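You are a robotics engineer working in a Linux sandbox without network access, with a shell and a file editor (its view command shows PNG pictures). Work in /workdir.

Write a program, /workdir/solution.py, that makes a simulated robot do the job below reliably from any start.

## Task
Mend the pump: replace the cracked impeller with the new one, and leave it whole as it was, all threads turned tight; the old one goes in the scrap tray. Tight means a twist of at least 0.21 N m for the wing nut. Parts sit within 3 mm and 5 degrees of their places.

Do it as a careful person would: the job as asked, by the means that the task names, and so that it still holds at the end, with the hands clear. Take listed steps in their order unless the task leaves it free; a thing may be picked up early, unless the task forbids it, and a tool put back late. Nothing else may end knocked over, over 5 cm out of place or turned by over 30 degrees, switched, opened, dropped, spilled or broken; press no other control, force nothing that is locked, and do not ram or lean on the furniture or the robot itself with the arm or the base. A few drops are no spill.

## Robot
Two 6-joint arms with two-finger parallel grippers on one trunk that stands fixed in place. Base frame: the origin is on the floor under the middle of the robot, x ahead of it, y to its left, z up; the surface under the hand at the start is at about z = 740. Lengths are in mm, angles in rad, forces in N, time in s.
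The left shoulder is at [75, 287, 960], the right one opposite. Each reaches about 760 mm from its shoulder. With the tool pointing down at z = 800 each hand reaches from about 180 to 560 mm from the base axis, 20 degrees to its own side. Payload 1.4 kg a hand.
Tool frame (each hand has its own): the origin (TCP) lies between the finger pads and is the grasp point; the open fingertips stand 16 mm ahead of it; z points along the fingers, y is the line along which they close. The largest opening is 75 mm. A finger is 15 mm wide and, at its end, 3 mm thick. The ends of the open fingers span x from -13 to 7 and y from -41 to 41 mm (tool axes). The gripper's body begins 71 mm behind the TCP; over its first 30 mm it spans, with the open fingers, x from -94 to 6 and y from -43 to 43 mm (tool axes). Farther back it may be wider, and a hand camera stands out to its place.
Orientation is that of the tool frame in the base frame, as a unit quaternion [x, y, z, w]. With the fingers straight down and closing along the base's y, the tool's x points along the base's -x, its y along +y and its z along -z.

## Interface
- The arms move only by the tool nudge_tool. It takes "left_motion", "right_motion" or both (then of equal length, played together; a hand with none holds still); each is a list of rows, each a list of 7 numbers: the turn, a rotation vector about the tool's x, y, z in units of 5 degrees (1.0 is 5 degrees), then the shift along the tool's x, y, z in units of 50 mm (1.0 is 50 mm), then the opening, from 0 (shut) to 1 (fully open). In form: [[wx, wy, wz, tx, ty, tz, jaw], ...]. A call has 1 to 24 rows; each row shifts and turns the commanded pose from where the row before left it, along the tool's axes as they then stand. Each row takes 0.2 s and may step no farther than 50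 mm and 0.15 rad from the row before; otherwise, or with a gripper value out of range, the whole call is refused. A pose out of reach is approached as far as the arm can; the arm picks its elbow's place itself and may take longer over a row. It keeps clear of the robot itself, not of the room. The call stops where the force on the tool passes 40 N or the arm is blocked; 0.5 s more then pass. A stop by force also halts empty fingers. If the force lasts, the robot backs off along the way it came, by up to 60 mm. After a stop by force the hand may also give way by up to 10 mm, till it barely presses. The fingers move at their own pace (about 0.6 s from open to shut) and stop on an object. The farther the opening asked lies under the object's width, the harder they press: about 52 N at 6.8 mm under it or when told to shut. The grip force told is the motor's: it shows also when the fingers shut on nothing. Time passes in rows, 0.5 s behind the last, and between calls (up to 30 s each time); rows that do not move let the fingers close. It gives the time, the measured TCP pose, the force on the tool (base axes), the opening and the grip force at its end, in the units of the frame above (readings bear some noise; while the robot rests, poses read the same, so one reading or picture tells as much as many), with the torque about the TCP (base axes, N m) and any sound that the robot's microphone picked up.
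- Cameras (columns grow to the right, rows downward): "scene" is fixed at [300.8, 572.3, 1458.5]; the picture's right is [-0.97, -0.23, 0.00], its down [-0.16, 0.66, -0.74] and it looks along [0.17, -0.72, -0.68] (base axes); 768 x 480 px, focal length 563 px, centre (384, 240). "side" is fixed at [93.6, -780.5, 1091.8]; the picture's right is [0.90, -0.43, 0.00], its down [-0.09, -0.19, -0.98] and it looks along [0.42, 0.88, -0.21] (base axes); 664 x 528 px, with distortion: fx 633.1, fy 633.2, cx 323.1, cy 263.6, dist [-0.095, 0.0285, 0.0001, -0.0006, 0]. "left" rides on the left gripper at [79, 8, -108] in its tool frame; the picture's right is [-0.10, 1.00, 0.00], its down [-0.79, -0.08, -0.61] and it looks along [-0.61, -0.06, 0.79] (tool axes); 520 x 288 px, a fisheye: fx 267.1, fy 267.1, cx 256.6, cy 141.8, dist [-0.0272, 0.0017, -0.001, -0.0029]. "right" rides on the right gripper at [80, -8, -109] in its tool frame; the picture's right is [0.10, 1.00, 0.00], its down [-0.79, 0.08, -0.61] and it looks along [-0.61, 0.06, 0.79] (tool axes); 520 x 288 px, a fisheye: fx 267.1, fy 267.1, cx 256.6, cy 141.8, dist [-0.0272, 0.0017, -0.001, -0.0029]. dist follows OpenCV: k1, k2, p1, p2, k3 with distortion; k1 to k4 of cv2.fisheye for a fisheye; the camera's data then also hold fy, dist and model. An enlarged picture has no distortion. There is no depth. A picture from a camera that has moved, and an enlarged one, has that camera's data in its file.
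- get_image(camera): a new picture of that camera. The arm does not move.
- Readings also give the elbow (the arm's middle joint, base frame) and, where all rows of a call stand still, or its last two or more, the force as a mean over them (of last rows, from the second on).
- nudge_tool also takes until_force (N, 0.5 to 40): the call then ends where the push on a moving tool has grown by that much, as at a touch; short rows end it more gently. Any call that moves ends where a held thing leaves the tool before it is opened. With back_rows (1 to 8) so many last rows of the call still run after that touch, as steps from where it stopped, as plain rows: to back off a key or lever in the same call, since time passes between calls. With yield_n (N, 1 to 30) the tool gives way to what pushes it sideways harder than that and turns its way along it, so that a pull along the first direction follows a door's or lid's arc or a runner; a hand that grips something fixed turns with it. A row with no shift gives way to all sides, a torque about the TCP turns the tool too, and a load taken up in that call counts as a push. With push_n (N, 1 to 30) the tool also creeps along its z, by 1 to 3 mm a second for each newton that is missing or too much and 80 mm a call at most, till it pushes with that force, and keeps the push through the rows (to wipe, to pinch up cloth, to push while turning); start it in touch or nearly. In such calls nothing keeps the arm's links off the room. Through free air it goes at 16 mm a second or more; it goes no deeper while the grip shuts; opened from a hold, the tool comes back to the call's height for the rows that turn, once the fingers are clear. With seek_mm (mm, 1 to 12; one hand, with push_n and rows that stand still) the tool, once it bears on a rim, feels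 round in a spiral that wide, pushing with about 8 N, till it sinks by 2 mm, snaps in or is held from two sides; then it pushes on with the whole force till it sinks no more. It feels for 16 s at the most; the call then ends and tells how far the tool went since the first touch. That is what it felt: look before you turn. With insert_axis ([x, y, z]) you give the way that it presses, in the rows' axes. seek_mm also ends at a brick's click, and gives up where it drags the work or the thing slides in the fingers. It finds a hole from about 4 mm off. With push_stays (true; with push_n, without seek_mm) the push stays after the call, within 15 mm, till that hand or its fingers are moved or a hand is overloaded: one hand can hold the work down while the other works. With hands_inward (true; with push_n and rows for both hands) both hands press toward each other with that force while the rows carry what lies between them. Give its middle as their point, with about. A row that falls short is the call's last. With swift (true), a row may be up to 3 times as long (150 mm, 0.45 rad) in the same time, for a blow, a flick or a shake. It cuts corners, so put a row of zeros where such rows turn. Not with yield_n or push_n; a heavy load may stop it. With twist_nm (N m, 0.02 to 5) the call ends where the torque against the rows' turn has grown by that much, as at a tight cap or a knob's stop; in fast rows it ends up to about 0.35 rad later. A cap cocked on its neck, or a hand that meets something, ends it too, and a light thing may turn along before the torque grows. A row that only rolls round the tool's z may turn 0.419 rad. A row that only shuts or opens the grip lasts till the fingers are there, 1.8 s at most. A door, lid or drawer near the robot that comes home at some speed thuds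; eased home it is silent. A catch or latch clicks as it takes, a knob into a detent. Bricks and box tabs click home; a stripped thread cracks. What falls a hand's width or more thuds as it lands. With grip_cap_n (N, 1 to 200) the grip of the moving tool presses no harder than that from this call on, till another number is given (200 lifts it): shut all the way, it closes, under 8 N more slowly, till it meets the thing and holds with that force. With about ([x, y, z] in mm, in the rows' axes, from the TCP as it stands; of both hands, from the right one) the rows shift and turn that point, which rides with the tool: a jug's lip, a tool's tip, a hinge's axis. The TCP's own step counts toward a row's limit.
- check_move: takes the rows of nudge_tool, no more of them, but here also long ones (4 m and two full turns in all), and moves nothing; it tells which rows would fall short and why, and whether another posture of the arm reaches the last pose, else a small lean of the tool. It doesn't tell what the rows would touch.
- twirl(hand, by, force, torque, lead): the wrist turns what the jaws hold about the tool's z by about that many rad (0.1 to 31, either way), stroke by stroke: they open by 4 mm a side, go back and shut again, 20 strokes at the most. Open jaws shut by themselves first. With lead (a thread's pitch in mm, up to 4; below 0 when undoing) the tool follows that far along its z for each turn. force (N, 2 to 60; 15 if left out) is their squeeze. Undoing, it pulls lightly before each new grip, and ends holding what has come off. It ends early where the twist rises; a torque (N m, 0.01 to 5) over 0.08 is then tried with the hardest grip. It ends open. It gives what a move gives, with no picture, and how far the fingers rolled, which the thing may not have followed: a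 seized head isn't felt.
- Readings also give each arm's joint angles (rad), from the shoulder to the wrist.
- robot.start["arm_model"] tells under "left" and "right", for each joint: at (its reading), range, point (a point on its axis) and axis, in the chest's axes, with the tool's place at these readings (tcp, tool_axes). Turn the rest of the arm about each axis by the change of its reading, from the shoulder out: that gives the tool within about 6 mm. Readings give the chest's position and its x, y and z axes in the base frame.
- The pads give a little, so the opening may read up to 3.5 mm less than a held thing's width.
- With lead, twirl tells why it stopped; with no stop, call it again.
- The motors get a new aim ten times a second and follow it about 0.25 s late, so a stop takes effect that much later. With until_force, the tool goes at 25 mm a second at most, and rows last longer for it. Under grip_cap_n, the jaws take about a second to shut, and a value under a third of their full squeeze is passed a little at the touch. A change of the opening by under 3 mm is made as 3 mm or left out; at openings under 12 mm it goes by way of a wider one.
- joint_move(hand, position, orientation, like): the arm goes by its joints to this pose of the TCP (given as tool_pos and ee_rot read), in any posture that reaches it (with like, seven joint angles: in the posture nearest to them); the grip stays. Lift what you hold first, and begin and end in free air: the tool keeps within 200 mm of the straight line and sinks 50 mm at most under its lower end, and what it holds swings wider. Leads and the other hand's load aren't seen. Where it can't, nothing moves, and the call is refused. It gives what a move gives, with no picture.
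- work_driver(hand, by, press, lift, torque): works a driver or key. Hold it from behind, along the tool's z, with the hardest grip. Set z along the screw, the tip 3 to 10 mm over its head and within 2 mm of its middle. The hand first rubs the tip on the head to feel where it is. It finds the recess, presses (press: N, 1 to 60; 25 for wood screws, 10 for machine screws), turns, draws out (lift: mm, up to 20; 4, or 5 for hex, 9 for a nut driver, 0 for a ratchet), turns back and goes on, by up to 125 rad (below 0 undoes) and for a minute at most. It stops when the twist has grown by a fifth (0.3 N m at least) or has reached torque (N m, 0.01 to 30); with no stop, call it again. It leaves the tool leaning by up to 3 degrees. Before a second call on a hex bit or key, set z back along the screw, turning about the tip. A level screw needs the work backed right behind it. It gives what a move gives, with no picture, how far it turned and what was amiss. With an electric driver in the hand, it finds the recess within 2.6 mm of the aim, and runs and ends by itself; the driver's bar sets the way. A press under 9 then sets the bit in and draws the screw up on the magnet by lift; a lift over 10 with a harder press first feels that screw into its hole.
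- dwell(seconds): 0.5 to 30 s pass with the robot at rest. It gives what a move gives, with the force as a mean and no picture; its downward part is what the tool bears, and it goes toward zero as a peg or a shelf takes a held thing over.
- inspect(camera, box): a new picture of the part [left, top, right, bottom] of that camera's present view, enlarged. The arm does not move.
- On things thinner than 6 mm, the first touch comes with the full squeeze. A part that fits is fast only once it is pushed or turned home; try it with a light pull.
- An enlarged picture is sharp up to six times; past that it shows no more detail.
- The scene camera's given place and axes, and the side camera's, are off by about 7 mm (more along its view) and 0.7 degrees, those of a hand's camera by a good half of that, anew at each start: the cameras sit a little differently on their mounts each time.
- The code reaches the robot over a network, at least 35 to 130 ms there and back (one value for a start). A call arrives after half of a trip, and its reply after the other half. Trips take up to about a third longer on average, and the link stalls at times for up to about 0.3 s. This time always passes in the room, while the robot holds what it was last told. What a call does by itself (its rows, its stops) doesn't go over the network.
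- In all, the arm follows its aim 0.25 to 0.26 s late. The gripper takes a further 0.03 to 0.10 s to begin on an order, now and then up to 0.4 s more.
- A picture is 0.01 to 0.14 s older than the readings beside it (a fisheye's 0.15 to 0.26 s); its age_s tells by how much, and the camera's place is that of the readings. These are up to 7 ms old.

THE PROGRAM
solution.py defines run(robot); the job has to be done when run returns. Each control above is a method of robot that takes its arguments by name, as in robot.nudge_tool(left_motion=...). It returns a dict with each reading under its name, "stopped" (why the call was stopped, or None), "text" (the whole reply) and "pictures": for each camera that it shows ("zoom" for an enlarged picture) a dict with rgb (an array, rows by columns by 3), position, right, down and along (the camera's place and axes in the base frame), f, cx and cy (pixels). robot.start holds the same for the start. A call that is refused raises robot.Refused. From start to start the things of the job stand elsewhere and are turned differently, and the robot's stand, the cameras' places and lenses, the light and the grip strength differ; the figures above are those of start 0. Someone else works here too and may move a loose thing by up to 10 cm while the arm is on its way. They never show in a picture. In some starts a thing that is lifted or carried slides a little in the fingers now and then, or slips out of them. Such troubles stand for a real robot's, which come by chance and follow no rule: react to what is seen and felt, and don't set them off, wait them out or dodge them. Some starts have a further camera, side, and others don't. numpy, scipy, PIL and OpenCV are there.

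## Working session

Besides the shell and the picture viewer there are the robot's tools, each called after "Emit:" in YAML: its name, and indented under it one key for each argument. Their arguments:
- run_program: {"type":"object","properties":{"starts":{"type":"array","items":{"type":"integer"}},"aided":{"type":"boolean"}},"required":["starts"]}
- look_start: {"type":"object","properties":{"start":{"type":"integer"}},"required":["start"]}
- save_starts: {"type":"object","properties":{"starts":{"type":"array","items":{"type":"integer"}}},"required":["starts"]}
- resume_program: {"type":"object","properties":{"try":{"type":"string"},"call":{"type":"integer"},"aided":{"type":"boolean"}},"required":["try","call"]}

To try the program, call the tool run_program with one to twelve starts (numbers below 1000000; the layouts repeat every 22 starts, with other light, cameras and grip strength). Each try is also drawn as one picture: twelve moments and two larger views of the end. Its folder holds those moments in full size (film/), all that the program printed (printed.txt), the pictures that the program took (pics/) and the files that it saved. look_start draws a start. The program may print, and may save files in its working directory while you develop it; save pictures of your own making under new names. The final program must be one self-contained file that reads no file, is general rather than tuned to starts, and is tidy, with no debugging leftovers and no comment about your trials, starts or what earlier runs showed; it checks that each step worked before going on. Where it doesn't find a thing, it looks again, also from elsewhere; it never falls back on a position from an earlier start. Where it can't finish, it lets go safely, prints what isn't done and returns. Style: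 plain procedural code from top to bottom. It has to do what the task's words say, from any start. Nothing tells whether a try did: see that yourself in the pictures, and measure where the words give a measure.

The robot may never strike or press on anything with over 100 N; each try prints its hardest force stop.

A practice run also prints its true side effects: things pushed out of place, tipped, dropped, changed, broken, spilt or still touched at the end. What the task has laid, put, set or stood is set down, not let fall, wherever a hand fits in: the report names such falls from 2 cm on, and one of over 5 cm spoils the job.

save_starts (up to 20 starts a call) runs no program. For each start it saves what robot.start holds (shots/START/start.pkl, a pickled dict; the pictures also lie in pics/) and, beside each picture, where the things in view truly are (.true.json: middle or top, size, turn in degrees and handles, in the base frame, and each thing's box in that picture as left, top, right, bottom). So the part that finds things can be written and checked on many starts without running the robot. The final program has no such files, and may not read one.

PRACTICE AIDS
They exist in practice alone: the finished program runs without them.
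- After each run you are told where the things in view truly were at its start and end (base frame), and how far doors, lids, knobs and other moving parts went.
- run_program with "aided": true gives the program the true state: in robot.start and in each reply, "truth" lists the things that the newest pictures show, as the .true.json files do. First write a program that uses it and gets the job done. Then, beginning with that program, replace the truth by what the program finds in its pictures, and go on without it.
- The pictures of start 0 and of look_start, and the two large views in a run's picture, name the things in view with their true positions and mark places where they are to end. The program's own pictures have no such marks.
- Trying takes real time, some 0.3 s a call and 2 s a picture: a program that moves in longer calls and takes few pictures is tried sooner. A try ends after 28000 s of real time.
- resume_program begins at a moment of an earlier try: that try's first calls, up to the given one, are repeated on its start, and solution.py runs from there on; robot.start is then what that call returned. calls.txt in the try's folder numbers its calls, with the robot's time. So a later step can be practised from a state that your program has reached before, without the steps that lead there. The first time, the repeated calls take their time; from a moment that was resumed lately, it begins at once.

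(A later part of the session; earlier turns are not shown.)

```bash
cd /workdir; cat src/c_vis.py src/d_parts.py
```

```text
# ---------------------------------------------------------------- shapes and edges


def ring(radius, z, x=0, y=0, count=48, phase=0):
    angles = np.arange(count) * 2 * np.pi / count + phase
    return np.c_[x + radius * np.cos(angles), y + radius * np.sin(angles), np.full(count, z)]


def box(half_x, half_y, low, high, x=0, y=0):
    return np.array([[x + a * half_x, y + b * half_y, z] for a in (-1, 1) for b in (-1, 1) for z in (low, high)], float)


def solid(*corners, outlined=True, creased=True, filled=True):
    """The convex body round these corners. Its outline and its creases may show; if it is filled, it hides things and is in their way."""
    points = np.vstack(corners).astype(float)
    hull = ConvexHull(points)
    planes = hull.equations
    edges = np.array([(face[k - 1], face[k - 2], i, other[k]) for i, (face, other) in enumerate(zip(hull.simplices, hull.neighbors))
                      for k in range(3) if other[k] > i and planes[i, :3] @ planes[other[k], :3] < 1 - 1e-7])
    return dict(starts=points[edges[:, 0]], ends=points[edges[:, 1]], near=planes[edges[:, 2]], far=planes[edges[:, 3]],
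                planes=np.unique(planes.round(6), axis=0), middle=points.mean(0),
                radius=np.linalg.norm(points - points.mean(0), axis=1).max(), outlined=outlined, creased=creased, filled=filled)


def placed(solids, pose):
    back = np.linalg.inv(pose)
    return [dict(body, **{key: apply(pose, body[key]) for key in ('starts', 'ends', 'middle')},
                 **{key: body[key] @ back for key in ('near', 'far', 'planes')}) for body in solids]


def edge_points(solids, count):
    return np.vstack([np.linspace(body['starts'], body['ends'], count).reshape(-1, 3) for body in solids])


def hidden(solids, eye, points, margin=0.15):
    """Which of the points lie behind one of the solids."""
    behind = np.zeros(len(points), bool)
    rays = (points - eye) / np.linalg.norm(points - eye, axis=1)[:, None]
    for body in solids:
        way = body['middle'] - eye
        which = np.flatnonzero(~behind & (way @ way - (rays @ way) ** 2 < body['radius'] ** 2))
        if body['filled'] and len(which):
            planes = body['planes']
            a = planes[:, :3] @ eye + planes[:, 3] + margin
            b = points[which] @ planes[:, :3].T + planes[:, 3] + margin
            crossing = a / np.where(a == b, 1e-9, a - b)
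            enters = np.where((a > 0) & (b <= 0), crossing, 0).max(1)
            leaves = np.where((a <= 0) & (b > 0), crossing, 1).min(1)
            behind[which] = (enters < leaves) & ~((a > 0) & (b > 0)).any(1)
    return behind


def outline(solids, eye, spacing):
    """Points on the visible outlines and creases, spacing rad apart, and the edges' directions."""
    points, directions = [], []
    for body in solids:
        if body['outlined']:
            near, far = (body[key][:, :3] @ eye + body[key][:, 3] > 0 for key in ('near', 'far'))
            sharp = body['creased'] & ((body['near'][:, :3] * body['far'][:, :3]).sum(1) < 0.8)
            shown = (near != far) | (near & far & sharp)
            starts, spans = body['starts'][shown], (body['ends'] - body['starts'])[shown]
            rays = starts + spans / 2 - eye
            lengths = np.linalg.norm(np.cross(spans, rays), axis=1) / (rays ** 2).sum(1) / spacing
            sums = np.r_[0, np.cumsum(lengths)]
            marks = np.arange(0.5, sums[-1])
            edge = np.searchsorted(sums, marks) - 1
            points.append(starts[edge] + spans[edge] * ((marks - sums[edge]) / lengths[edge])[:, None])
            directions.append(spans[edge] / np.linalg.norm(spans[edge], axis=1)[:, None])
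    points, directions = np.vstack(points), np.vstack(directions)
    free = ~hidden(solids, eye, points)
    return points[free], directions[free]


def project(picture, points):
    """Pixels of points given in the camera's frame."""
    radius = np.maximum(np.hypot(points[..., 0], points[..., 1]), 1e-9)
    if picture.get('model') == 'fisheye':
        angle = np.arctan2(radius, points[..., 2])
        scale = angle * np.polyval([*picture['dist'][::-1], 1], np.minimum(angle ** 2, 2)) / radius
    else:
        scale = 1 / np.maximum(points[..., 2], 1e-3)
    return np.stack([picture['cx'] - 0.5 + picture['f'] * points[..., 0] * scale,
                     picture['cy'] - 0.5 + picture.get('fy', picture['f']) * points[..., 1] * scale], -1)


def rays_of(picture, pixels):
    """Unit rays through pixels, in the camera's frame."""
    flat = (np.asarray(pixels, float) + 0.5 - [picture['cx'], picture['cy']]) / [picture['f'], picture.get('fy', picture['f'])]
    radius = np.maximum(np.linalg.norm(flat, axis=-1, keepdims=True), 1e-9)
    angle = np.arctan(radius)
    if picture.get('model') == 'fisheye':
        for _ in range(6):
            angle = radius / np.polyval([*picture['dist'][::-1], 1], angle ** 2)
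    return np.concatenate([flat / radius * np.sin(angle), np.cos(angle)], -1)


def in_view(picture, points):
    pixels = project(picture, points)
    inside = (points[..., 2] > 10) & (pixels > 4).all(-1) & (pixels < np.array(picture['rgb'].shape[1::-1]) - 5).all(-1)
    return pixels, inside


def slopes(picture, blur):
    """Gradients of brightness and of two colour contrasts along the columns and the rows."""
    if ('slopes', blur) not in picture:
        red, green, blue = np.sqrt(cv2.GaussianBlur(picture['rgb'].astype(np.float32), (0, 0), blur) + 8).transpose(2, 0, 1)
        layers = np.dstack([(red + green + blue) / 3, (red - blue) * 1.2, red + blue - 2 * green])
        picture['slopes', blur] = cv2.Sobel(layers, -1, 1, 0, scale=1 / 8), cv2.Sobel(layers, -1, 0, 1, scale=1 / 8)
    return picture['slopes', blur]


def contrast(picture):
    return np.sqrt(sum((layer ** 2).sum(2) for layer in slopes(picture, 1.0)))


def warmth(picture, pixels):
    """How much redder than blue a picture is at these pixels, as a logarithm."""
    red, _, blue = np.log(cv2.GaussianBlur(picture['rgb'].astype(np.float32), (0, 0), 1.5) + 10).transpose(2, 0, 1)
    return ndimage.map_coordinates(red - blue, [pixels[..., 1], pixels[..., 0]], order=1)


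def model_edges(picture, solids, pose, others, spacing):
    """Edge points of solids at pose that the picture can show: points, pixels and normals."""
    camera = picture['pose']
    points, directions = outline(solids, apply(inv(pose), camera[:3, 3]), spacing / picture['f'])
    points, directions = apply(pose, points), directions @ pose[:3, :3].T
    pixels, inside = in_view(picture, apply(inv(camera), points))
    inside[inside] = ~hidden(others, camera[:3, 3], points[inside])
    points, directions, pixels = points[inside], directions[inside], pixels[inside]
    along = project(picture, apply(inv(camera), points + 0.1 * directions)) - pixels
    return points, pixels, along[:, ::-1] * [1, -1] / np.maximum(np.linalg.norm(along, axis=1), 1e-9)[:, None]


def nearest_edges(picture, pixels, normals, reach, brighter=False):
    """Distance along each normal to the likeliest edge, and how clear that edge is (0 to 1)."""
    steps = np.arange(-reach, reach + 0.01, 0.5)
    columns, rows = (pixels.T[:, :, None] + normals.T[:, :, None] * steps).astype(np.float32)
    dx, dy = (cv2.remap(layer, columns, rows, cv2.INTER_CUBIC) for layer in slopes(picture, picture['blur']))
    nx, ny = normals.T[:, :, None, None]
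    across, along = dx * nx + dy * ny, dx * ny - dy * nx
    if brighter:
        strength = clear = np.maximum(across[..., 0], 0)
        score = strength[:, 1:-1]
    else:
        strength = np.sqrt((across ** 2).sum(2))
        clear = np.sqrt(np.maximum(strength ** 2 - 4 * (along ** 2).sum(2), 0))
        score = (clear / (clear + 0.3) * np.exp(-0.5 * (steps / (0.6 * reach)) ** 2))[:, 1:-1]
    peak = (strength[:, 1:-1] > strength[:, :-2]) & (strength[:, 1:-1] >= strength[:, 2:])
    i, j = np.arange(len(pixels)), (score * peak).argmax(1)
    before, top, after = strength[i, j], strength[i, j + 1], strength[i, j + 2]
    distance = steps[j + 1] + 0.5 * np.clip(0.5 * (before - after) / np.minimum(before - 2 * top + after, -1e-6), -0.5, 0.5)
    return distance, np.clip((clear[i, j + 1] * peak[i, j] - 0.06) / 0.25, 0, 1)


def edge_rates(picture, points, pixels, normals, origin):
    """Pixels that each edge point moves along its normal for a step of the body about origin."""
    back = inv(picture['pose'])
    rates = np.stack([((project(picture, apply(back, points + 0.01 * axis)) - pixels) * normals).sum(1) / 0.01 for axis in np.eye(3)], 1)
    return np.c_[rates, np.cross(points - origin, rates)]


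def robust_step(rates, distances, weights, reach, stiffness, drift):
    step = np.zeros(6)
    for i in range(8):
        trust = weights / (1 + ((distances - rates @ step) / max(0.5 * reach * 0.75 ** i, 0.6)) ** 2) ** 2 / 6
        information = rates.T @ (rates * trust[:, None]) + stiffness
        step = np.linalg.solve(information, rates.T @ (trust * distances) - stiffness @ drift)
    return step, information


def fit(pictures, solids, pose, spread, others=(), reaches=(8, 6, 4, 3, 3), expected=None):
    """Lay solids on the pictures' edges. spread: its columns are the steps by which pose may be off.
    Gives the pose, the share of edge points that were found, and the pose's covariance."""
    expected = pose if expected is None else expected
    stiffness = np.linalg.inv(spread @ spread.T)
    share, information = 0.0, stiffness
    for reach in reaches:
        found = []
        for picture in pictures:
            points, pixels, normals = model_edges(picture, solids, pose, [*others, *picture['hand']], 4)
            if len(points):
                found.append((edge_rates(picture, points, pixels, normals, pose[:3, 3]), *nearest_edges(picture, pixels, normals, reach)))
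        if sum(len(rates) for rates, _, _ in found) < 12:
            return pose, 0.0, np.linalg.inv(stiffness)
        rates, distances, weights = (np.concatenate(column) for column in zip(*found))
        step, information = robust_step(rates, distances, weights, reach, stiffness, offset(pose, expected))
        pose = bump(pose, step)
        share = (weights * (abs(distances - rates @ step) < 1.2)).mean()
    return pose, share, np.linalg.inv(information)


def edge_maps(picture):
    """For each of 12 directions, how near each pixel is to an edge with that normal."""
    if 'maps' not in picture:
        dx, dy = slopes(picture, 1.5)
        maps = []
        for angle in np.arange(12) * np.pi / 12:
            nx, ny = np.cos(angle), np.sin(angle)
            clear = np.sqrt(np.maximum(((dx * nx + dy * ny) ** 2 - 4 * (dx * ny - dy * nx) ** 2).sum(2), 0))
            maps.append(cv2.GaussianBlur((clear / (clear + 0.2)).astype(np.float32), (0, 0), 1.5))
        picture['maps'] = np.array(maps)
    return picture['maps']


def direction_of(normals):
    return np.round(np.arctan2(normals[:, 1], normals[:, 0]) / np.pi * 12).astype(int) % 12


def balance(normals):
    """Weights by which many edge points of one direction count for little more than a few."""
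    return np.bincount(direction_of(normals))[direction_of(normals)] ** -0.5


def known_edges(picture, solids):
    """For each of the 12 directions, the pixels next to an edge of the solids with about that normal."""
    _, pixels, normals = model_edges(picture, solids, np.eye(4), [], 1)
    columns, rows = pixels.round().astype(int).T
    known = np.zeros((12, *picture['rgb'].shape[:2]), bool)
    known[direction_of(normals), rows, columns] = True
    return ndimage.maximum_filter(known, (3, 5, 5), mode=('wrap', 'nearest', 'nearest'))


def sketch(picture, others, scale):
    """An enlarged picture at a coarser scale. Its edge maps leave out what the others account for, and rate clutter low."""
    small = dict(rgb=cv2.resize(picture['rgb'], None, fx=scale, fy=scale, interpolation=cv2.INTER_AREA), blur=0.8,
                 pose=picture['pose'], hand=picture['hand'], **{key: picture[key] * scale for key in ('f', 'cx', 'cy')})
    dx, dy = slopes(picture, 1.5)
    layer = (dx ** 2 + dy ** 2).argmax(2)[..., None]
    dx, dy = (np.take_along_axis(slope, layer, 2)[..., 0] for slope in (dx, dy))
    rows, columns = np.nonzero(cv2.Canny(np.int16(1000 * dx), np.int16(1000 * dy), 70, 140, L2gradient=True))
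    direction = direction_of(np.c_[dx[rows, columns], dy[rows, columns]])
    strange = ~known_edges(picture, others)[direction, rows, columns]
    size = len(small['rgb'])
    rows, columns = (np.minimum((pixels + 0.5) * scale, size - 1).astype(int) for pixels in (rows, columns))
    blank = np.ones((12, size, size), np.uint8)
    for aside in (-1, 0, 1):
        blank[(direction[strange] + aside) % 12, rows[strange], columns[strange]] = 0
    maps = np.exp(-0.5 * (np.array([cv2.distanceTransform(plane, cv2.DIST_L2, 3) for plane in blank]).clip(0, 20) / 2) ** 2)
    return dict(small, maps=maps - ndimage.gaussian_filter(maps, (0, 7, 7)))


def scores(picture, edges, origin, steps):
    """How well each edge point lies on the picture's edges after each of the steps about origin."""
    points, _, normals = edges
    moved = (points - origin) @ Rotation.from_rotvec(steps[:, 3:]).as_matrix().transpose(0, 2, 1) + origin + steps[:, None, :3]
    pixels, inside = in_view(picture, apply(inv(picture['pose']), moved))
    pixels = np.round(pixels * inside[..., None]).astype(int)
    return edge_maps(picture)[direction_of(normals), pixels[..., 1], pixels[..., 0]] * inside


def hunt(picture, solids, pose, spread, others=(), count=2500):
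    """Random search for a pose near enough for fit to take over."""
    edges = model_edges(picture, solids, pose, [*others, *picture['hand']], 7)
    if len(edges[0]) < 12:
        return pose
    edges = [column[::len(column) // 250 + 1] for column in edges]
    chance = np.random.default_rng(0)
    steps = np.r_[np.zeros((1, 6)), chance.normal(size=(count, 6)) @ spread.T]
    for i in range(7):
        best = steps[np.argsort(-scores(picture, edges, pose[:3, 3], steps).mean(1))[:30]]
        steps = np.r_[best, np.repeat(best, 20, 0) + chance.normal(size=(600, 6)) @ spread.T * 0.3 * 0.7 ** i]
    return bump(pose, best[0])


# ---------------------------------------------------------------- the parts, in mm

MAT, PLATE, SEAT = 752.0, 761.0, 832.0  # heights of the board's mat, the pump's base plate and the housing's top


def pipe(sign, *sections):
    return solid(*(ring(radius, sign * x, count=24)[:, [2, 0, 1]] + [0, 0, 815] for radius, x in sections))


def pump_body():
    parts = [solid(box(65, 85, MAT, PLATE)), solid(ring(39.8, PLATE), ring(39.8, 767.2)),
             solid(ring(21, 767.2), ring(21, 794.2)), solid(ring(38, 794.2), ring(38, SEAT)),
             mark(35.5, SEAT), mark(33.25, SEAT), mark(31.1, SEAT),
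             solid(*(ring(radius, z, count=6, phase=np.pi / 2) for radius, z in ((5.83, 826), (5.83, 834.3), (4.65, 836.2))))]
    for s in (-1, 1):
        parts += [pipe(s, (12.76, 30), (12.76, 47.2)), pipe(s, (9.8, 47.2), (9.8, 53.2)), pipe(s, (10.9, 53.2), (9.16, 67.4)),
                  solid(*(box(x, 0, 822.6, SEAT, y=s * y) for x, y in ((14.9, 34), (8.9, 61.9), (4, 67)))),
                  solid(*(ring(radius, z, 0, s * 58, 16) for radius, z in ((2.95, SEAT), (2.95, 848.4), (2, 850.3))))]
        parts += [solid(*(ring(4.6, z, s * 23.4, t * 23.4, 6) for z in (767.2, 772.4))) for t in (-1, 1)]
    return parts


def finger_shapes(gap):
    tip = [[x, y, 16] for x in (-6.4, 4.95) for y in (0, 2.95)] + [[4.81, y, 14] for y in (0, 3.37)]
    knee = [[4.99, 0.25, -10.94], [4.99, 7.71, -10.94], [-29.4, 0.25, -10.94], [-29.4, 2, -10.94]]
    root = [[5.28, 2.16, -35], [5.28, 17.54, -35], [-42.9, 2.16, -35], [-42.9, 4, -35]]
    return [solid((np.array(corners) + [0, gap / 2, 0]) * [1, s, 1]) for s in (-1, 1) for corners in (tip + knee, knee + root)]


def hand_shapes(gap):
    """Somewhat more than the gripper hides from its own camera."""
    tip, knee, root = box(7, 3.5, 17.5, 17.5, -0.5, 1.5), box(19, 5.5, -11, -11, -12, 4), box(52, 18, -60, -60, -42, 16)
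    return [solid((np.r_[a, b] + [0, gap / 2, 0]) * [1, s, 1]) for s in (-1, 1) for a, b in ((tip, knee), (knee, root))] + \
        [solid(box(52, 60, -130, -55, -42))]


def mark(radius, z, y=0, count=32, phase=0):
    """The rim of a hole or of a flat ring."""
    return solid(ring(radius, z - 0.1, 0, y, count, phase), ring(radius, z + 0.05, 0, y, count, phase), filled=False)


def impeller():
    vane = [solid(box(1.75, 6.5, 0, 29.1, y=19.5)), solid(ring(2.7, 0, 0, 25.9, 12), ring(2.7, 29.1, 0, 25.9, 12))]
    return [solid(ring(14.15, 0, count=24), ring(14.15, 29.1, count=24)), mark(6, 44, count=6, phase=np.pi / 2),
            solid(ring(10, 29.1, count=24), ring(10, 43.6, count=24), ring(9.55, 44, count=24)),
            *(body for k in range(6) for body in placed(vane, at(yaw=60 * k)))]


def tray():
    walls = [solid(box(*half, 0, 25, *(s * np.array(place))), outlined=False) for s in (-1, 1) for half, place in (((1, 54), (48, 0)), ((44, 1), (0, 58)))]
    corners = [ring(8, z, a * 41.8, b * 51.8, 12) for z in (0.6, 24.4) for a in (-1, 1) for b in (-1, 1)]
    return walls + [solid(box(44, 54, 0, 4), outlined=False), solid(*corners, creased=False, filled=False)]


BODY = pump_body()
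WING = ((5.2, 2.1), (14.25, 7.45), (16, 12.8), (16, 19.15), (13.1, 21), (9.05, 19.1), (5.2, 8.6))

# A part's frame has its origin in the middle of its foot. symmetry: the turn after which it looks the same.
# It is gripped at the height grip_at, from one of the headings; the opening then lies within gaps.
# On the pump, it touches shaft or studs at the height meets, and may be turned to and fro by wiggle to find them.
NUT = dict(solids=[solid(ring(7.55, 0, count=24), ring(7.55, 10.1, count=24)), mark(4.4, 10.1),
                   *(solid(*(box(1.8, 0, z, z, y=s * y) for y, z in WING)) for s in (-1, 1))],
           radius=17, height=21, symmetry=180, weight=0.1, grip_at=15.5, headings=(0, 180), gaps=(28, 34),
           warmth=(-0.4, 0.6), squashes=(), meets=850.3, wiggle=0, push=6, pull=8, stops=(0, 3, 6, 14), rests_at=6)
COVER = dict(solids=[solid(*(ring(radius, z, 0, y) for z in (0, 4) for radius, y in ((38, 0), (9.86, 58), (9.86, -58)))),
                     solid(ring(15.37, 4), ring(15.37, 20.8), ring(13.2, 23)), mark(3.8, 4, 58), mark(3.8, 4, -58)],
             radius=68, height=23, symmetry=180, weight=2.7, grip_at=16, headings=range(0, 360, 30), gaps=(27, 33),
             warmth=(-0.1, 9), squashes=(), meets=850.3, wiggle=1, push=6, pull=30, stops=(0, 6, 12, 18), rests_at=0)
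IMPELLER = dict(solids=impeller(), radius=29, height=44, symmetry=60, weight=0.7, grip_at=43, headings=range(30, 390, 60),
                gaps=(9, 20), squashes=np.arange(0, 0.41, 0.02), meets=836.2, wiggle=3, push=30,
                pull=36, stops=(0, 7, 14, 21, 28, 34), rests_at=0)
NUTS = ('left nut', 'right nut')
PARTS = {'left nut': dict(NUT, seat=at(0, 58, 836)), 'right nut': dict(NUT, seat=at(0, -58, 836)),
         'cover': dict(COVER, seat=at(z=SEAT)), 'old impeller': dict(IMPELLER, seat=at(z=802), warmth=(-0.1, 0.8)),
         'new impeller': dict(IMPELLER, seat=at(z=802), warmth=(-9, -0.1)),
         'tray': dict(solids=tray(), radius=78, height=25, symmetry=180, warmth=(0.6, 9), sure=0.6)}
```

```bash
cd /workdir; cat src/e_look.py src/f_plan.py src/g_handle.py
```

```text
# ---------------------------------------------------------------- looking

SURE = 0.45  # the share of a thing's edges that must be found in a picture


def aim_picture(picture):
    """Give a hand's picture the camera's pose and the hand's shapes, by the present error model."""
    hand = picture['of']
    tool = tool_pose(hand, picture['q'])
    picture['pose'] = tool @ ARM[hand]['mount']
    picture['hand'] = placed(hand_shapes(picture['gap']), tool)
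    return picture


def snap(hand, window=None):
    arm = ARM[hand]
    if window is None:
        picture = dict(JOB['robot'].get_image(camera=hand)['pictures'][hand], blur=0.8)
    else:
        picture = dict(JOB['robot'].inspect(camera=hand, box=[int(edge) for edge in window])['pictures']['zoom'], blur=1.0)
    q = refined(hand, arm['q'], camera_frame(picture) @ inv(arm['told_mount']))
    picture.update(of=hand, q=q, gap=arm['gap'])
    return aim_picture(picture)


def zoom(hand, point, radius):
    """An enlarged picture of what lies within radius of a point."""
    lens = JOB['robot'].start['pictures'][hand]
    seen = apply(inv(tool_pose(hand) @ ARM[hand]['mount']), point)
    half = int(np.clip(lens['f'] * radius / np.linalg.norm(seen), 35, 130))
    column, row = np.clip(project(lens, seen), half, np.array(lens['rgb'].shape[1::-1]) - half).astype(int)
    return snap(hand, [column - half, row - half, column + half, row + half])


def calibrate(hand):
    """Find where the hand's camera truly sits, from the dark fingers' outlines at three openings."""
    arm = ARM[hand]
    move(hand, inv(JOB['stand']) @ at(330, SIDE[hand] * 250, 900) @ pointing(0, 0))
    pictures = []
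    for gap, window in ((15, (200, 50, 320, 170)), (38, (200, 50, 320, 170)), (75, (170, 20, 350, 200))):
        jaws(hand, gap, 5)
        pictures.append(snap(hand, window))
    shift = np.eye(4)
    for reach in (40, 30, 20, 12, 8, 6, 4, 3, 3):
        found = []
        for picture in pictures:
            picture['pose'] = arm['told_mount']
            shapes, eye = placed(finger_shapes(picture['gap']), shift), picture['pose'][:3, 3]
            points, pixels, normals = model_edges(picture, shapes, np.eye(4), [], 4)
            before, after = (hidden(shapes, eye, apply(picture['pose'], 400 * rays_of(picture, pixels + s * normals)), 0) for s in (-1.5, 1.5))
            keep = (before != after) & (apply(inv(shift), points)[:, 2] > -33)
            points, pixels, normals = points[keep], pixels[keep], (normals * np.where(before, 1, -1)[:, None])[keep]
            found.append((edge_rates(picture, points, pixels, normals, eye), *nearest_edges(picture, pixels, normals, reach, True)))
        rates, distances, weights = (np.concatenate(column) for column in zip(*found))
        step, _ = robust_step(rates, distances, weights, reach, np.diag([3.0 ** -2] * 3 + [0.005 ** -2] * 3), offset(shift @ at(*eye), at(*eye)))
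        shift = bump(at(*eye), step) @ inv(at(*eye)) @ shift
    arm['mount'] = inv(shift) @ arm['told_mount']
    move(hand, at(z=70) @ tool_pose(hand))


def held_pose(hand):
    return tool_pose(hand) @ ARM[hand]['grasp']


def held_shapes(hand):
    """The held part in its own frame, as far as the fingers squash it."""
    arm = ARM[hand]
    across = arm['grasp'][1, :3]
    return placed(PARTS[arm['holds']]['solids'], frame(np.eye(3) - arm['squash'] * np.outer(across, across)))


def part_shapes(names):
    return [body for name in names if name in PLACE for body in placed(PARTS[name]['solids'], PLACE[name])] + \
        [body for hand in HANDS if ARM[hand]['holds'] in names for body in placed(held_shapes(hand), held_pose(hand))]


def all_but(*names):
    return BODY + part_shapes([name for name in PARTS if name not in names])


def seated(name, within=3.0):
    """Whether a part is known to be at its place on the pump."""
    return name in PLACE and np.linalg.norm(offset(PLACE[name], PARTS[name]['seat'])[:3]) < within and tilt_of(PLACE[name]) < 4


def over_seat(name, pose, margin=0.0):
    """Whether a part at pose is down on its shaft or studs, or within margin of touching them."""
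    return 'seat' in PARTS[name] and np.linalg.norm(offset(pose, PARTS[name]['seat'])[:2]) < 8 and pose[2, 3] < PARTS[name]['meets'] + margin


def on_pump(name):
    return name in PLACE and over_seat(name, PLACE[name], 3)


def standing(name):
    """Whether a part stands upright on the mat, the base plate or the tray's floor."""
    return tilt_of(PLACE[name]) < 8 and PLACE[name][2, 3] < PLATE + 8


def bearings(pictures, doubt, guess=np.eye(4)):
    """Fit the pump to a hand's pictures and learn from it where the tool truly is. Tells whether that worked."""
    hand, q = pictures[0]['of'], pictures[0]['q']
    pivot, fixed = at(z=SEAT), ['cover'] if seated('cover', 1.5) else []
    shapes, others = placed(BODY + part_shapes(fixed), inv(pivot)), part_shapes([name for name in PARTS if name not in fixed])
    spread = np.diag([1, 1, 1, 0.005, 0.005, 0.005]) * doubt
    pose = hunt(pictures[0], shapes, guess @ pivot, spread, others, int(400 * doubt))
    pose, share, _ = fit(pictures[:1], shapes, pose, 2.5 * spread, others, (5, 4, 3), guess @ pivot)
    if share < SURE:
        return False
    pose, _, covariance = fit(pictures, shapes, pose, 2.5 * spread, others, (8, 6, 4, 3), guess @ pivot)
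    tool = pivot @ inv(pose) @ tool_pose(hand, q)
    carry = lever(tool[:3, 3] - pivot[:3, 3])
    learn(hand, q, tool, carry @ covariance @ carry.T)
    for picture in pictures:
        aim_picture(picture)
    return True


def look(hand, name, pose):
    """An enlarged picture of a part at pose, after taking bearings from the pump."""
    part = PARTS[name]
    pictures = [snap(hand), zoom(hand, apply(pose, [0, 0, part['height'] / 2]), 1.1 * part['radius'] + 14)]
    if not bearings(pictures, 2.5) and np.hypot(*pose[:2, 3]) < 80 and not bearings(pictures, 8):
        raise Trouble('the pump is not where it was')
    return pictures[1]


def match(picture, solids, pose, spread, others):
    """The pose near the expected one at which solids fit the picture best, and the share of their edges found."""
    fits = [fit([picture], solids, start, spread, others, expected=pose) for start in (pose, hunt(picture, solids, pose, spread, others, 1500))]
    return max(fits, key=lambda found: found[1])[:2]


def spot(hand, name, spread=(3, 3, 1.5, 0.01, 0.01, 0.1)):
    """Look at a part where it is thought to be and correct its place. Tells whether it is there."""
    picture = look(hand, name, PLACE[name])
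    pose, share = match(picture, PARTS[name]['solids'], PLACE[name], np.diag(spread), all_but(name))
    if share > SURE:
        PLACE[name] = pose
    return share > SURE


def examine(hand):
    """Measure how the held part sits in the fingers. Tells whether that worked."""
    arm = ARM[hand]
    name = arm['holds']
    picture = look(hand, name, held_pose(hand))
    tool, others = tool_pose(hand, picture['q']), all_but(name)
    expected = tool @ arm['grasp']
    axes = lever(expected[:3, 3] - tool[:3, 3]) @ np.kron(np.eye(2), tool[:3, :3])
    for slid in (1, 3):
        spread, found = axes @ np.diag([2 * slid, 0.7, 2 * slid, 0.02, 0.06 * slid, 0.04]), []
        for arm['squash'] in (arm['squash'], *PARTS[name]['squashes']):
            found.append((*match(picture, held_shapes(hand), expected, spread, others), arm['squash']))
            if found[0][1] > 0.6:
                break
        pose, share, arm['squash'] = max(found, key=lambda fitted: fitted[1])
        if share > SURE:
            arm['grasp'] = inv(tool) @ pose
            return True
    return False


# ---------------------------------------------------------------- planning

OVER_ALL = 870.0  # a height that clears the whole pump
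GRIPPER = np.r_[np.mgrid[-94:7:20, -43:44:17.2, -101:-70:30].reshape(3, -1).T, np.mgrid[40:101:15, -28:29:14, -128:-87:20].reshape(3, -1).T]


def grip_on(name, heading, lean):
    """The tool's pose in the frame of an upright part."""
    return at(z=PARTS[name]['grip_at']) @ pointing(heading, lean) @ at(2, 0, -7)


def opening_for(name):
    return PARTS[name]['gaps'][1] + 12


def raised(pose, height):
    return at(z=max(height - pose[2, 3], 0)) @ pose


def posture(hand, tool):
    """The joint angles for a tool pose with the elbow up, or None."""
    heading = heading_to(hand, tool)
    roll = wrap(yaw_of(tool) - heading)
    swivel, wrist = SIDE[hand] * np.radians([-heading - yaw_of(JOB['stand']), roll])
    return joints_for(hand, tool, np.array([swivel, 0.7, 1.2, 1.0, 1.57, wrist])) if abs(roll) < 135 else None


def clearance(points, solids):
    """How far the points stay from the mat and from the solids, up to 30 mm."""
    least = min(points[:, 2].min() - MAT, 30)
    for body in solids:
        near = points[((points - body['middle']) ** 2).sum(1) < (body['radius'] + 30) ** 2]
        if len(near) and body['filled']:
            least = min(least, (near @ body['planes'][:, :3].T + body['planes'][:, 3]).max(1).min())
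    return least


def ease(hand, tool, name, obstacles):
    """How well a hand can work on a part at this tool pose and lift it from there; below 0 it can't."""
    free = min(room(hand, posture(hand, tool)), 0.3)
    if free > 0:
        free = min(free, room(hand, posture(hand, raised(tool, OVER_ALL + PARTS[name]['height'] + 10))))
    if free > 0:
        fingers = apply(tool, edge_points(finger_shapes(opening_for(name)), 4))
        fingers = np.vstack([fingers + [0, 0, rise] for rise in (0, 20, 40)])
        free = min(free, (clearance(fingers, obstacles) + 2) / 10, (clearance(apply(tool, GRIPPER), obstacles) - 10) / 60)
    return free - 0.06


def best_way(name, targets):
    """The hand and the grip with which a part is best taken and brought to one of the targets, or None."""
    obstacles, ways = all_but(name), []
    for hand in HANDS:
        for heading in PARTS[name]['headings']:
            for lean in (15, 5, 25, 35):
                grip = grip_on(name, heading, lean)
                first = ease(hand, PLACE[name] @ grip, name, obstacles)
                both = min(first, max(ease(hand, target @ grip, name, obstacles) for target in targets)) if first > 0 else first
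                if both > 0:
                    twist = abs(wrap(yaw_of(PLACE[name] @ grip) - heading_to(hand, PLACE[name])))
                    ways.append((both - 0.005 * abs(lean - 15) - 0.0003 * twist, hand, grip))
    return max(ways, key=lambda way: way[0])[1:] if ways else None


def rescue_way(name):
    """A hand and a grip for a part that lies, leans or stands hard by something, as much from its top as can be, or None."""
    part, obstacles, own = PARTS[name], all_but(name), part_shapes([name])
    points, grips = np.r_[GRIPPER, edge_points(finger_shapes(part['gaps'][1] + 6), 8)], []
    for heading, askew, slant, lower, back in product(part['headings'], (0, -12, 12, -24, 24), range(-104, 105, 8), (0, 3, 6), (7, 10, 13)):
        grip = at(z=part['grip_at'] - lower) @ pointing(heading + askew, slant) @ at(2, 0, -back)
        if PLACE[name][2, :3] @ grip[:3, 2] < -0.64:
            grips.append((max(abs(slant), 20) + abs(askew) * (name in NUTS) + 3 * back + 2 * abs(lower - 3), grip))
    grips = [grip for _, grip in sorted(grips, key=lambda entry: entry[0])]
    for wanted, grip, hand in product((0.06, 0.0), grips, HANDS):
        tool = PLACE[name] @ grip
        if clearance(apply(tool, points), own) > -1 and ease(hand, tool, name, obstacles) > wanted:
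            return hand, grip
    return None


def alike(name, pose):
    """The poses in which a part is as good as at pose."""
    return [pose @ at(yaw=yaw) for yaw in range(0, 360, PARTS[name]['symmetry'])]


def best_target(hand, targets):
    """The one of the targets to which the hand brings what it holds most easily."""
    name, grip = ARM[hand]['holds'], inv(ARM[hand]['grasp'])
    obstacles = all_but(name)
    eases = [ease(hand, target @ grip, name, obstacles) for target in targets]
    if max(eases) < -0.02:
        raise Trouble('the %s cannot be brought there as it is held' % name)
    turns = [abs(wrap(yaw_of(target) - yaw_of(held_pose(hand)))) for target in targets]
    return targets[np.argmax(np.array(eases) - 0.0001 * np.array(turns))]


def travel(hand, goal, gap=None):
    """Go up, across and down to goal, no higher than the things on the way call for."""
    arm, start = ARM[hand], tool_pose(hand)
    first, last = (heading_to(hand, pose) + wrap(yaw_of(pose) - heading_to(hand, pose)) for pose in (start, goal))
    middle = bump(start, np.r_[(goal[:3, 3] - start[:3, 3]) / 2, 0, 0, np.radians(last - first) / 2])
    points = np.r_[GRIPPER, edge_points(finger_shapes(max(arm['gap'], gap or 0)), 3)]
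    if arm['holds']:
        points = np.r_[points, apply(arm['grasp'], edge_points(held_shapes(hand), 1)[::3])]
    obstacles = all_but(arm['holds'])
    for height in np.arange(min(start[2, 3], goal[2, 3]), 1000, 8):
        corners = [raised(pose, height) for pose in (start, middle, goal)]
        across = [corners[0], *line(*corners[:2]), *line(*corners[1:])]
        if all(apply(pose, points)[:, 2].min() > MAT + 48 and clearance(apply(pose, points), obstacles) > 14 for pose in across):
            break
    if follow(hand, line(start, corners[0], 20) + across):
        raise Trouble('something is in the %s hand\'s way' % hand)
    settle(hand)
    move(hand, goal, gap)


def rest(hand):
    """Take a hand up and back to its own side."""
    goal = inv(JOB['stand']) @ at(260, SIDE[hand] * 370, 990) @ pointing(0, 0)
    if np.linalg.norm(offset(goal, tool_pose(hand))[:3]) > 60:
        travel(hand, goal)


def make_way(hand):
    rest(other_than(hand))


def nearest_hand(place):
    return min(HANDS, key=lambda hand: np.linalg.norm(place[:2] - shoulder(hand)))


def other_than(hand):
    return HANDS[1 - HANDS.index(hand)]


# ---------------------------------------------------------------- handling

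GENTLE = 6  # N: a squeeze that leaves the bore of a rubber part round enough for its shaft


def grip_point(name):
    return np.array([0, 0, PARTS[name]['grip_at']])


def pinch(hand, name):
    """Shut the fingers on a part and check that it is between them."""
    narrow, wide = PARTS[name]['gaps']
    jaws(hand, 0, 1, grip_cap_n=200)
    if not narrow < ARM[hand]['gap'] < wide:
        jaws(hand, 0, 4)
    if not narrow < ARM[hand]['gap'] < wide:
        raise Trouble('the fingers did not close on the %s' % name)


def hold(hand, name):
    """Note that a pinched part now goes with the hand."""
    grasp = inv(tool_pose(hand)) @ PLACE.pop(name)
    grasp[1, 3] -= apply(grasp, grip_point(name))[1]
    ARM[hand].update(holds=name, grasp=grasp, squash=0.0, load=PARTS[name]['weight'])


def let_go(hand):
    """Ease off, open the fingers and lift the hand clear of the part."""
    arm = ARM[hand]
    arm['load'] = 0.0
    play(hand, [aim_for(hand, arm['q'])] * 3)
    jaws(hand, opening_for(release(hand)), 1)
    move(hand, at(z=40) @ tool_pose(hand), stride=12)


def reach_for(hand, name, grip):
    """Bring the open fingers round a part, with looks at it from ever closer by."""
    make_way(hand)
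    travel(hand, at(z=55) @ PLACE[name] @ grip, opening_for(name))
    for height in (24, 10):
        if not (spot(hand, name) if standing(name) or seated(name) else spot(hand, name, (3, 3, 3, 0.05, 0.05, 0.08))):
            raise Trouble('the %s is not where it was' % name)
        move(hand, at(z=height) @ PLACE[name] @ grip, stride=8)
    for _ in range(5):
        move(hand, PLACE[name] @ grip, stride=4)
        if abs(offset(PLACE[name] @ grip, tool_pose(hand))[:3]).max() < 1.7:
            break


def carry_to(hand, pose, stride=25.0):
    move(hand, pose @ inv(ARM[hand]['grasp']), stride=stride)


def bear_to(hand, poses, press=0.0):
    """Lead the held part through poses at which it may be in touch with something."""
    return follow(hand, [pose @ inv(ARM[hand]['grasp']) for pose in poses], press=press)


def height_of(hand):
    return held_pose(hand)[2, 3]


def set_down(hand, pose):
    """Lower the held part till it stands at pose, and let go of it."""
    carry_to(hand, at(z=14) @ pose, 10)
    bear_to(hand, line(held_pose(hand), at(z=-7) @ pose, 4))
    if height_of(hand) > pose[2, 3] + 4:
        bear_to(hand, [at(z=-2) @ pose], 3)
    if height_of(hand) > pose[2, 3] + 5:
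        raise Trouble('something is in the way of the %s' % ARM[hand]['holds'])
    let_go(hand)


def push_on(hand, seat, most):
    """Push the held part down as far as it goes, with a slight wiggle and no more force than it takes."""
    part = PARTS[ARM[hand]['holds']]
    force = 2
    while force <= most:
        before = height_of(hand)
        below = raised(seat, before - 4)
        wiggle = [at(np.cos(a), np.sin(a)) @ below @ at(yaw=part['wiggle'] * np.sin(a)) for a in np.arange(6) * np.pi / 3]
        if bear_to(hand, (wiggle if before > part['meets'] - 4 and force < 12 else []) + [below], force):
            return
        went = before - height_of(hand)
        if went < 3 and height_of(hand) < seat[2, 3] - 0.15 * force:
            most = min(most, force + 4)
        force += 4 if went < 3 else -2 if went > 10 and force > 2 else 0
    bear_to(hand, [raised(seat, height_of(hand) + 0.25 * most - 2)] * 2, 1)


def miss_of(hand, meeting):
    """How far the held part is off its shaft or studs, seen from above. While it rests on them its height is known."""
    foot, eye = held_pose(hand)[:3, 3], (tool_pose(hand) @ ARM[hand]['mount'])[:3, 3]
    if abs(foot[2] - meeting[2, 3]) < 2.5:
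        foot = foot + (foot - eye) * np.clip(meeting[2, 3] - foot[2], -1, 1.5) / (foot[2] - eye[2])
    return foot[:2] - meeting[:2, 3]


def enter(hand, seat):
    """Put the held part on its shaft or studs: touch down, see how far off it is, and touch down nearer."""
    arm, name = ARM[hand], ARM[hand]['holds']
    part = PARTS[name]
    meeting, rubber = raised(seat, part['meets']), len(part['squashes']) > 0
    travel(hand, at(z=28) @ meeting @ inv(arm['grasp']))
    if rubber:
        jaws(hand, 0, 5, grip_cap_n=GENTLE)
    if not examine(hand):
        raise Trouble('the %s does not sit in the fingers as it should' % name)
    carry_to(hand, at(z=18) @ meeting, 5)
    shift = np.zeros(2)
    for aside in [(0, 0)] * 5 + [*ring(1.5, 0, count=6)[:, :2]] + [(0, 0)] * 3:
        carry_to(hand, at(z=9) @ meeting, 5)
        bear_to(hand, [at(*(shift + aside), z) @ meeting for z in np.linspace(7, -7, 7)])
        if not examine(hand):
            raise Trouble('the %s does not sit in the fingers as it should' % name)
        miss = miss_of(hand, meeting) - aside
        if np.linalg.norm(miss) < 2.2 or height_of(hand) < meeting[2, 3] - 4:
            push_on(hand, at(*aside) @ seat, 6)
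            if rubber and height_of(hand) < meeting[2, 3] - 3:
                jaws(hand, 0, 3, grip_cap_n=200)
                push_on(hand, at(*aside) @ seat, part['push'])
            if height_of(hand) < meeting[2, 3] - 5:
                return
        shift -= 0.8 * miss
    raise Trouble('the %s does not go on' % name)


def pull_off(hand):
    """Draw the held part straight up off its shaft or studs, with no more force than it takes. Tells whether it came."""
    part = PARTS[ARM[hand]['holds']]
    seat = at(*part['seat'][:3, 3], yaw_of(held_pose(hand)))
    force = 2
    while height_of(hand) < part['meets'] + 2 + 0.3 * force:
        before = height_of(hand)
        if force > part['pull'] or bear_to(hand, [raised(seat, before + rise) for rise in (3, 6)], -force):
            bear_to(hand, [raised(seat, height_of(hand) - 0.25 * force)] * 2)
            return False
        went = height_of(hand) - before
        force += 3 if went < 3 else -2 if went > 8 and force > 2 else 0
    return True
```

```bash
cd /workdir; cat src/h_find.py
```

```text
# ---------------------------------------------------------------- finding

CELL = 3.0
GRID = np.mgrid[-450:451:CELL, -450:451:CELL].transpose(1, 2, 0)
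AROUND = ((0, 0), (-110, 0), (110, 0), (0, 210), (0, -210), (-110, 210), (-110, -210), (110, 210), (110, -210))


def ground(places):
    """The height of what a thing would rest on at these places: the mat, the pump's base plate or the tray's floor."""
    heights = np.where((abs(places) < (65, 85)).all(-1), PLATE, MAT)
    if 'tray' in PLACE:
        inside = (abs((places - PLACE['tray'][:2, 3]) @ PLACE['tray'][:2, :2]) < (48, 58)).all(-1)
        heights = np.where(inside, MAT + 4, heights)
    return heights


def hull_of(cells):
    filled = np.uint8(cells)
    if cells.any():
        cv2.fillConvexPoly(filled, cv2.convexHull(cv2.findNonZero(filled)), 1)
    return filled > 0


def plan_view(picture, others):
    """Cell by cell, where a picture shows the bare mat, and where it shows something unknown on the board."""
    heights = ground(GRID) if others else np.full(GRID.shape[:2], MAT)
    points = np.dstack([GRID, heights + 0.5])
    eye = picture['pose'][:3, 3]
    pixels, shown = in_view(picture, apply(inv(picture['pose']), points))
    shown &= np.linalg.norm(points - eye, axis=2) < 2.2 * (eye[2] - MAT)
    shown[shown] = ~hidden([*others, *picture['hand']], eye, points[shown])
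    smooth = shown & (cv2.remap(contrast(picture), pixels.astype(np.float32), None, cv2.INTER_LINEAR) < 0.3)
    plain = ndimage.binary_erosion(smooth & (heights == MAT) & (abs(warmth(picture, pixels)) < 0.6))
    patches, _ = ndimage.label(plain)
    bare = plain & (patches == np.bincount(patches[plain], minlength=1).argmax())
    clear = bare | ndimage.binary_erosion(smooth & (heights > MAT), iterations=2)
    steps = ndimage.morphological_gradient(heights, 3) > 0
    return bare, ndimage.binary_erosion(shown & hull_of(bare | (heights > MAT)), iterations=2) & ~ndimage.binary_dilation(clear) & ~steps


def islands(picture, part, others):
    """The places where a picture shows something about as large as a part on the mat, the clearest first."""
    unknown = plan_view(picture, others)[1].astype(np.float32)
    inner, outer = (cv2.GaussianBlur(unknown, (0, 0), width * part['radius'] / CELL) for width in (0.5, 1.2))
    excess = inner - 0.8 * outer
    peaks = (excess == cv2.dilate(excess, np.ones((9, 9)))) & (excess > 0.1)
    eye = picture['pose'][:3, 3]
    return (GRID[peaks] + (eye[:2] - GRID[peaks]) * 0.35 * part['height'] / (eye[2] - MAT))[np.argsort(-excess[peaks])][:4]


def recognise(picture, part, poses, slack, others, doubt=1):
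    """The best fit of a part within about slack of one of the poses, however turned, and the share of its edges found."""
    rough, fine = np.diag([slack, slack, 2, 0.01, 0.01, 0.17]), np.diag([3, 3, 1, 0.005, 0.005, 0.05]) * doubt
    starts = [hunt(picture, part['solids'], bump(pose, np.radians([0, 0, 0, 0, 0, yaw])), rough, others)
              for pose in poses for yaw in range(0, part['symmetry'], 30)]
    return max((fit([picture], part['solids'], start, fine, others, (6, 4, 3, 3))[:2] for start in starts), key=lambda found: found[1])


def clues(picture, part, others, last):
    """Points near which a picture shows edges that nothing known accounts for: the clearest and those near the last place first."""
    eye, points = picture['pose'][:3, 3], np.dstack([GRID, ground(GRID) + 1])
    pixels, shown = in_view(picture, apply(inv(picture['pose']), points))
    shown &= ndimage.binary_erosion(hull_of(JOB['bare']), iterations=3)
    shown[shown] = ~hidden(picture['hand'], eye, points[shown], -3)
    weights = shown / (1 + ((GRID - last) ** 2).sum(2) / 200 ** 2)
    weights[shown] *= 1 - 0.6 * hidden(others, eye, points[shown])
    strange = np.float32(np.clip((contrast(picture) - 0.15) / 0.25, 0, 1) * ~known_edges(picture, others).any(0))
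    strange = cv2.remap(cv2.GaussianBlur(strange, (0, 0), 1.5), pixels.astype(np.float32), None, cv2.INTER_LINEAR)
    heat = cv2.GaussianBlur(strange * weights, (0, 0), 0.5 * part['radius'] / CELL)
    peaks = (heat == ndimage.maximum_filter(heat, int(1.4 * part['radius'] / CELL))) & (heat > 0.03)
    sights = [np.linspace(point, eye, 80, endpoint=False) for point in points[peaks][np.argsort(-heat[peaks])][:6]]
    return [sight[np.argmin(hidden(others, eye, sight, -0.3 * part['radius']) | (sight[:, 2] < sight[0, 2] + 0.3 * part['radius']))] for sight in sights]


def merit_of(picture, solids, pose, others, spacing):
    """Grows with the edges of solids at pose that a picture bears out, and falls with those that it doesn't."""
    _, pixels, normals = model_edges(picture, solids, pose, [*others, *picture['hand']], spacing)
    if len(pixels) < 12:
        return 0.0
    distances, weights = nearest_edges(picture, pixels, normals, 3)
    return (weights * (abs(distances) < 1.2) - 0.3) @ balance(normals)


def recognise_anyhow(picture, part, point, others):
    """The merits and poses of fits of a part that stands, leans or lies near a point."""
    camera, radius, middle = picture['pose'], part['radius'], at(z=part['height'] / 2)
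    solids, sight = placed(part['solids'], inv(middle)), camera[:3, 3] - point
    scale = 28 * np.linalg.norm(sight) / radius / picture['f']
    small = sketch(picture, others, scale)
    steps = radius * np.mgrid[-1:1.01:0.08, -1:1.01:0.08].reshape(2, -1).T @ np.c_[camera[:3, :2].T, np.zeros((2, 3))]
    rotations = [at(yaw=yaw)[:3, :3] for yaw in range(0, part['symmetry'], 10)]
    rotations += [rotation for rotation in Rotation.random(14 * part['symmetry'], random_state=0).as_matrix() if rotation[2, 2] > -0.2]
    corners, starts = edge_points(solids, 1), []
    for rotation in rotations:
        sunk = max(ground(point[:2]) - point[2] - (corners @ rotation[2]).min(), 0)
        pose = frame(rotation, point + sight * sunk / sight[2])
        edges = model_edges(small, solids, pose, picture['hand'], 4)
        if len(edges[0]) > 12:
            marks = (scores(small, edges, point, steps) - 0.1) @ balance(edges[2])
            starts.append((marks.max(), bump(pose, steps[marks.argmax()])))
    spread, fits = np.kron(np.eye(2), camera[:3, :3]) * [0.06 * radius, 0.06 * radius, 10, 0.12, 0.12, 0.12], []
    for _, pose in sorted(starts, key=lambda start: -start[0])[:30]:
        pose = fit([small], solids, hunt(small, solids, pose, spread, others, 300), spread, others, (3, 3, 2))[0]
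        pose = fit([picture], solids, pose, spread, others)[0]
        fits.append((merit_of(picture, solids, pose, others, 2 / scale), pose @ inv(middle)))
    return fits


def lookout(hand, place):
    """A picture from where the hand's camera sees a place on the mat well clear of the fingers."""
    ahead = at(*shoulder(hand), 965, heading_to(hand, at(*place)))
    distance = np.linalg.norm(place - shoulder(hand))
    out = np.clip(distance - 110, 230, 410)
    make_way(hand)
    travel(hand, ahead @ at(out) @ pointing(0, np.clip(np.degrees(np.arctan2(distance - out + 100, 300)) - 19, -10, 30)), 75)
    return snap(hand)


def anchor(pose):
    """Move the pump's frame to where the pump was seen."""
    shift = at(*pose[:2, 3], 0, wrap(yaw_of(pose), 180))
    JOB['stand'] = JOB['stand'] @ shift
    JOB['bare'] = np.zeros(GRID.shape[:2], bool)
    for name in PLACE:
        if not on_pump(name):
            PLACE[name] = inv(shift) @ PLACE[name]


def find_pump(hand):
    """Look for the pump till the hand has its bearings from it."""
    pump = dict(solids=placed(BODY + part_shapes(['cover'] if seated('cover') else []), at(z=-MAT)), radius=95, height=100, symmetry=180)
    for place in AROUND:
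        picture = lookout(hand, np.array(place))
        fits = [recognise(picture, pump, [at(*island, MAT)], 26, [], 6) for island in [(0, 0), *islands(picture, pump, [])]]
        pose, share = max(fits, key=lambda found: found[1])
        if share > 0.38:
            if 'bare' not in JOB or ARM[hand]['sightings'] and np.linalg.norm(offset(pose, at(z=MAT))[[0, 1, 5]] * [1, 1, 100]) > 8:
                before = JOB['stand']
                anchor(pose)
                pose = inv(JOB['stand']) @ before @ pose
            pose = at(*pose[:3, 3]) @ at(yaw=wrap(yaw_of(pose), 180))
            if bearings([aim_picture(picture), zoom(hand, apply(pose, [0, 0, 55]), 110)], 8, pose @ at(z=-MAT)):
                return
    raise Trouble('the pump is nowhere to be seen')


def grounded(picture, name, pose):
    """A pose, slid along the line of sight till the part rests on the ground if it is that near it, and upright if it all but is."""
    pose = at(*pose[:3, 3], yaw_of(pose)) if tilt_of(pose) < 4 else pose
    points = apply(pose, edge_points(PARTS[name]['solids'], 1))
    sight = picture['pose'][:3, 3] - pose[:3, 3]
    over = points[:, 2].min() - ground(points[points[:, 2] < points[:, 2].min() + 1, :2].mean(0))
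    return at(*(-sight * over / sight[2])) @ pose if abs(over) < 7 else pose


def plausible(picture, name, pose):
    """Whether a part at pose would rest on something and be clear of all else, and the picture shows its colour there."""
    part, others = PARTS[name], all_but(name)
    middles = apply(pose, [body['middle'] for body in part['solids'] if body['filled']])
    pixels, shown = in_view(picture, apply(inv(picture['pose']), middles))
    shown &= ~hidden([*others, *picture['hand']], picture['pose'][:3, 3], middles)
    apart = all(np.linalg.norm(offset(pose, there)[:3]) > 0.9 * min(part['radius'], PARTS[other]['radius'])
                for other, there in PLACE.items() if other not in (name, 'tray'))
    points = apply(pose, edge_points(part['solids'], 3))
    rests = clearance(points, others) < 11 and points[:, 2].min() > MAT - 11
    return apart and rests and shown.mean() > 0.4 and part['warmth'][0] < np.median(warmth(picture, pixels[shown])) < part['warmth'][1]


def scan(hand, place, names):
    """Look over the mat round a place: note where it is bare, and where those of the named parts are that are missing."""
    picture = lookout(hand, place)
    bearings([picture], 4)
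    for name in names:
        part = PARTS[name]
        for island in [] if name in PLACE else islands(picture, part, all_but(name)):
            close = zoom(hand, [*island, MAT + part['height'] / 2], 1.4 * part['radius'] + 20)
            pose, share = recognise(close, part, [at(*island, ground(island))], 0.25 * part['radius'] + 2, all_but(name))
            if share > part.get('sure', SURE) and plausible(close, name, pose):
                PLACE[name] = grounded(close, name, pose)
                break
    JOB['bare'] |= plan_view(picture, all_but())[0]
    return picture


def comb(picture, name, last):
    """Search all that a hand's picture shows for a loose part, however it lies, and note its place if it is there."""
    part, others, best = PARTS[name], all_but(name), 6.5
    for point in clues(picture, part, others, last):
        close = zoom(picture['of'], point, 1.9 * part['radius'] + 14)
        for merit, pose in recognise_anyhow(close, part, point, others):
            if merit > best and tilt_of(pose) < 105 and plausible(close, name, pose):
                best, PLACE[name] = merit, grounded(close, name, pose)
        if best > 13:
            break


def find_on_pump(hand, name):
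    """Tells whether a part is on its shaft or studs, and notes how it sits there."""
    part = PARTS[name]
    poses = [at(z=rise) @ part['seat'] for rise in part['stops']]
    pose, share = recognise(look(hand, name, poses[len(poses) // 2]), part, poses, 1.5, all_but(name))
    if share > SURE:
        PLACE[name] = pose
    return share > SURE


def find(name):
    """Look for a part from ever more places round where it was last seen."""
    last = PLACE.pop(name, np.eye(4))[:2, 3]
    for step in AROUND:
        place = np.clip(last + step, (-130, -330), (130, 330))
        hand = nearest_hand(place)
        picture = scan(hand, place, ['tray'])
        if name != 'tray':
            comb(picture, name, last)
            if on_pump(name) or name not in PLACE and np.hypot(*place) < 100:
                find_on_pump(hand, name)
        if name in PLACE:
            return
    raise Trouble('the %s is nowhere to be seen' % name)


def survey():
    """Take bearings with both hands, map the mat and find the new impeller and the tray."""
    for hand in HANDS:
        find_pump(hand)
        own_side = JOB['stand'][:2, :2].T @ [0, SIDE[hand] * 200]
        for place in (np.zeros(2), own_side):
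            scan(hand, place, ['tray', 'new impeller'])
    for name in ('tray', 'new impeller'):
        if name not in PLACE:
            find(name)
```

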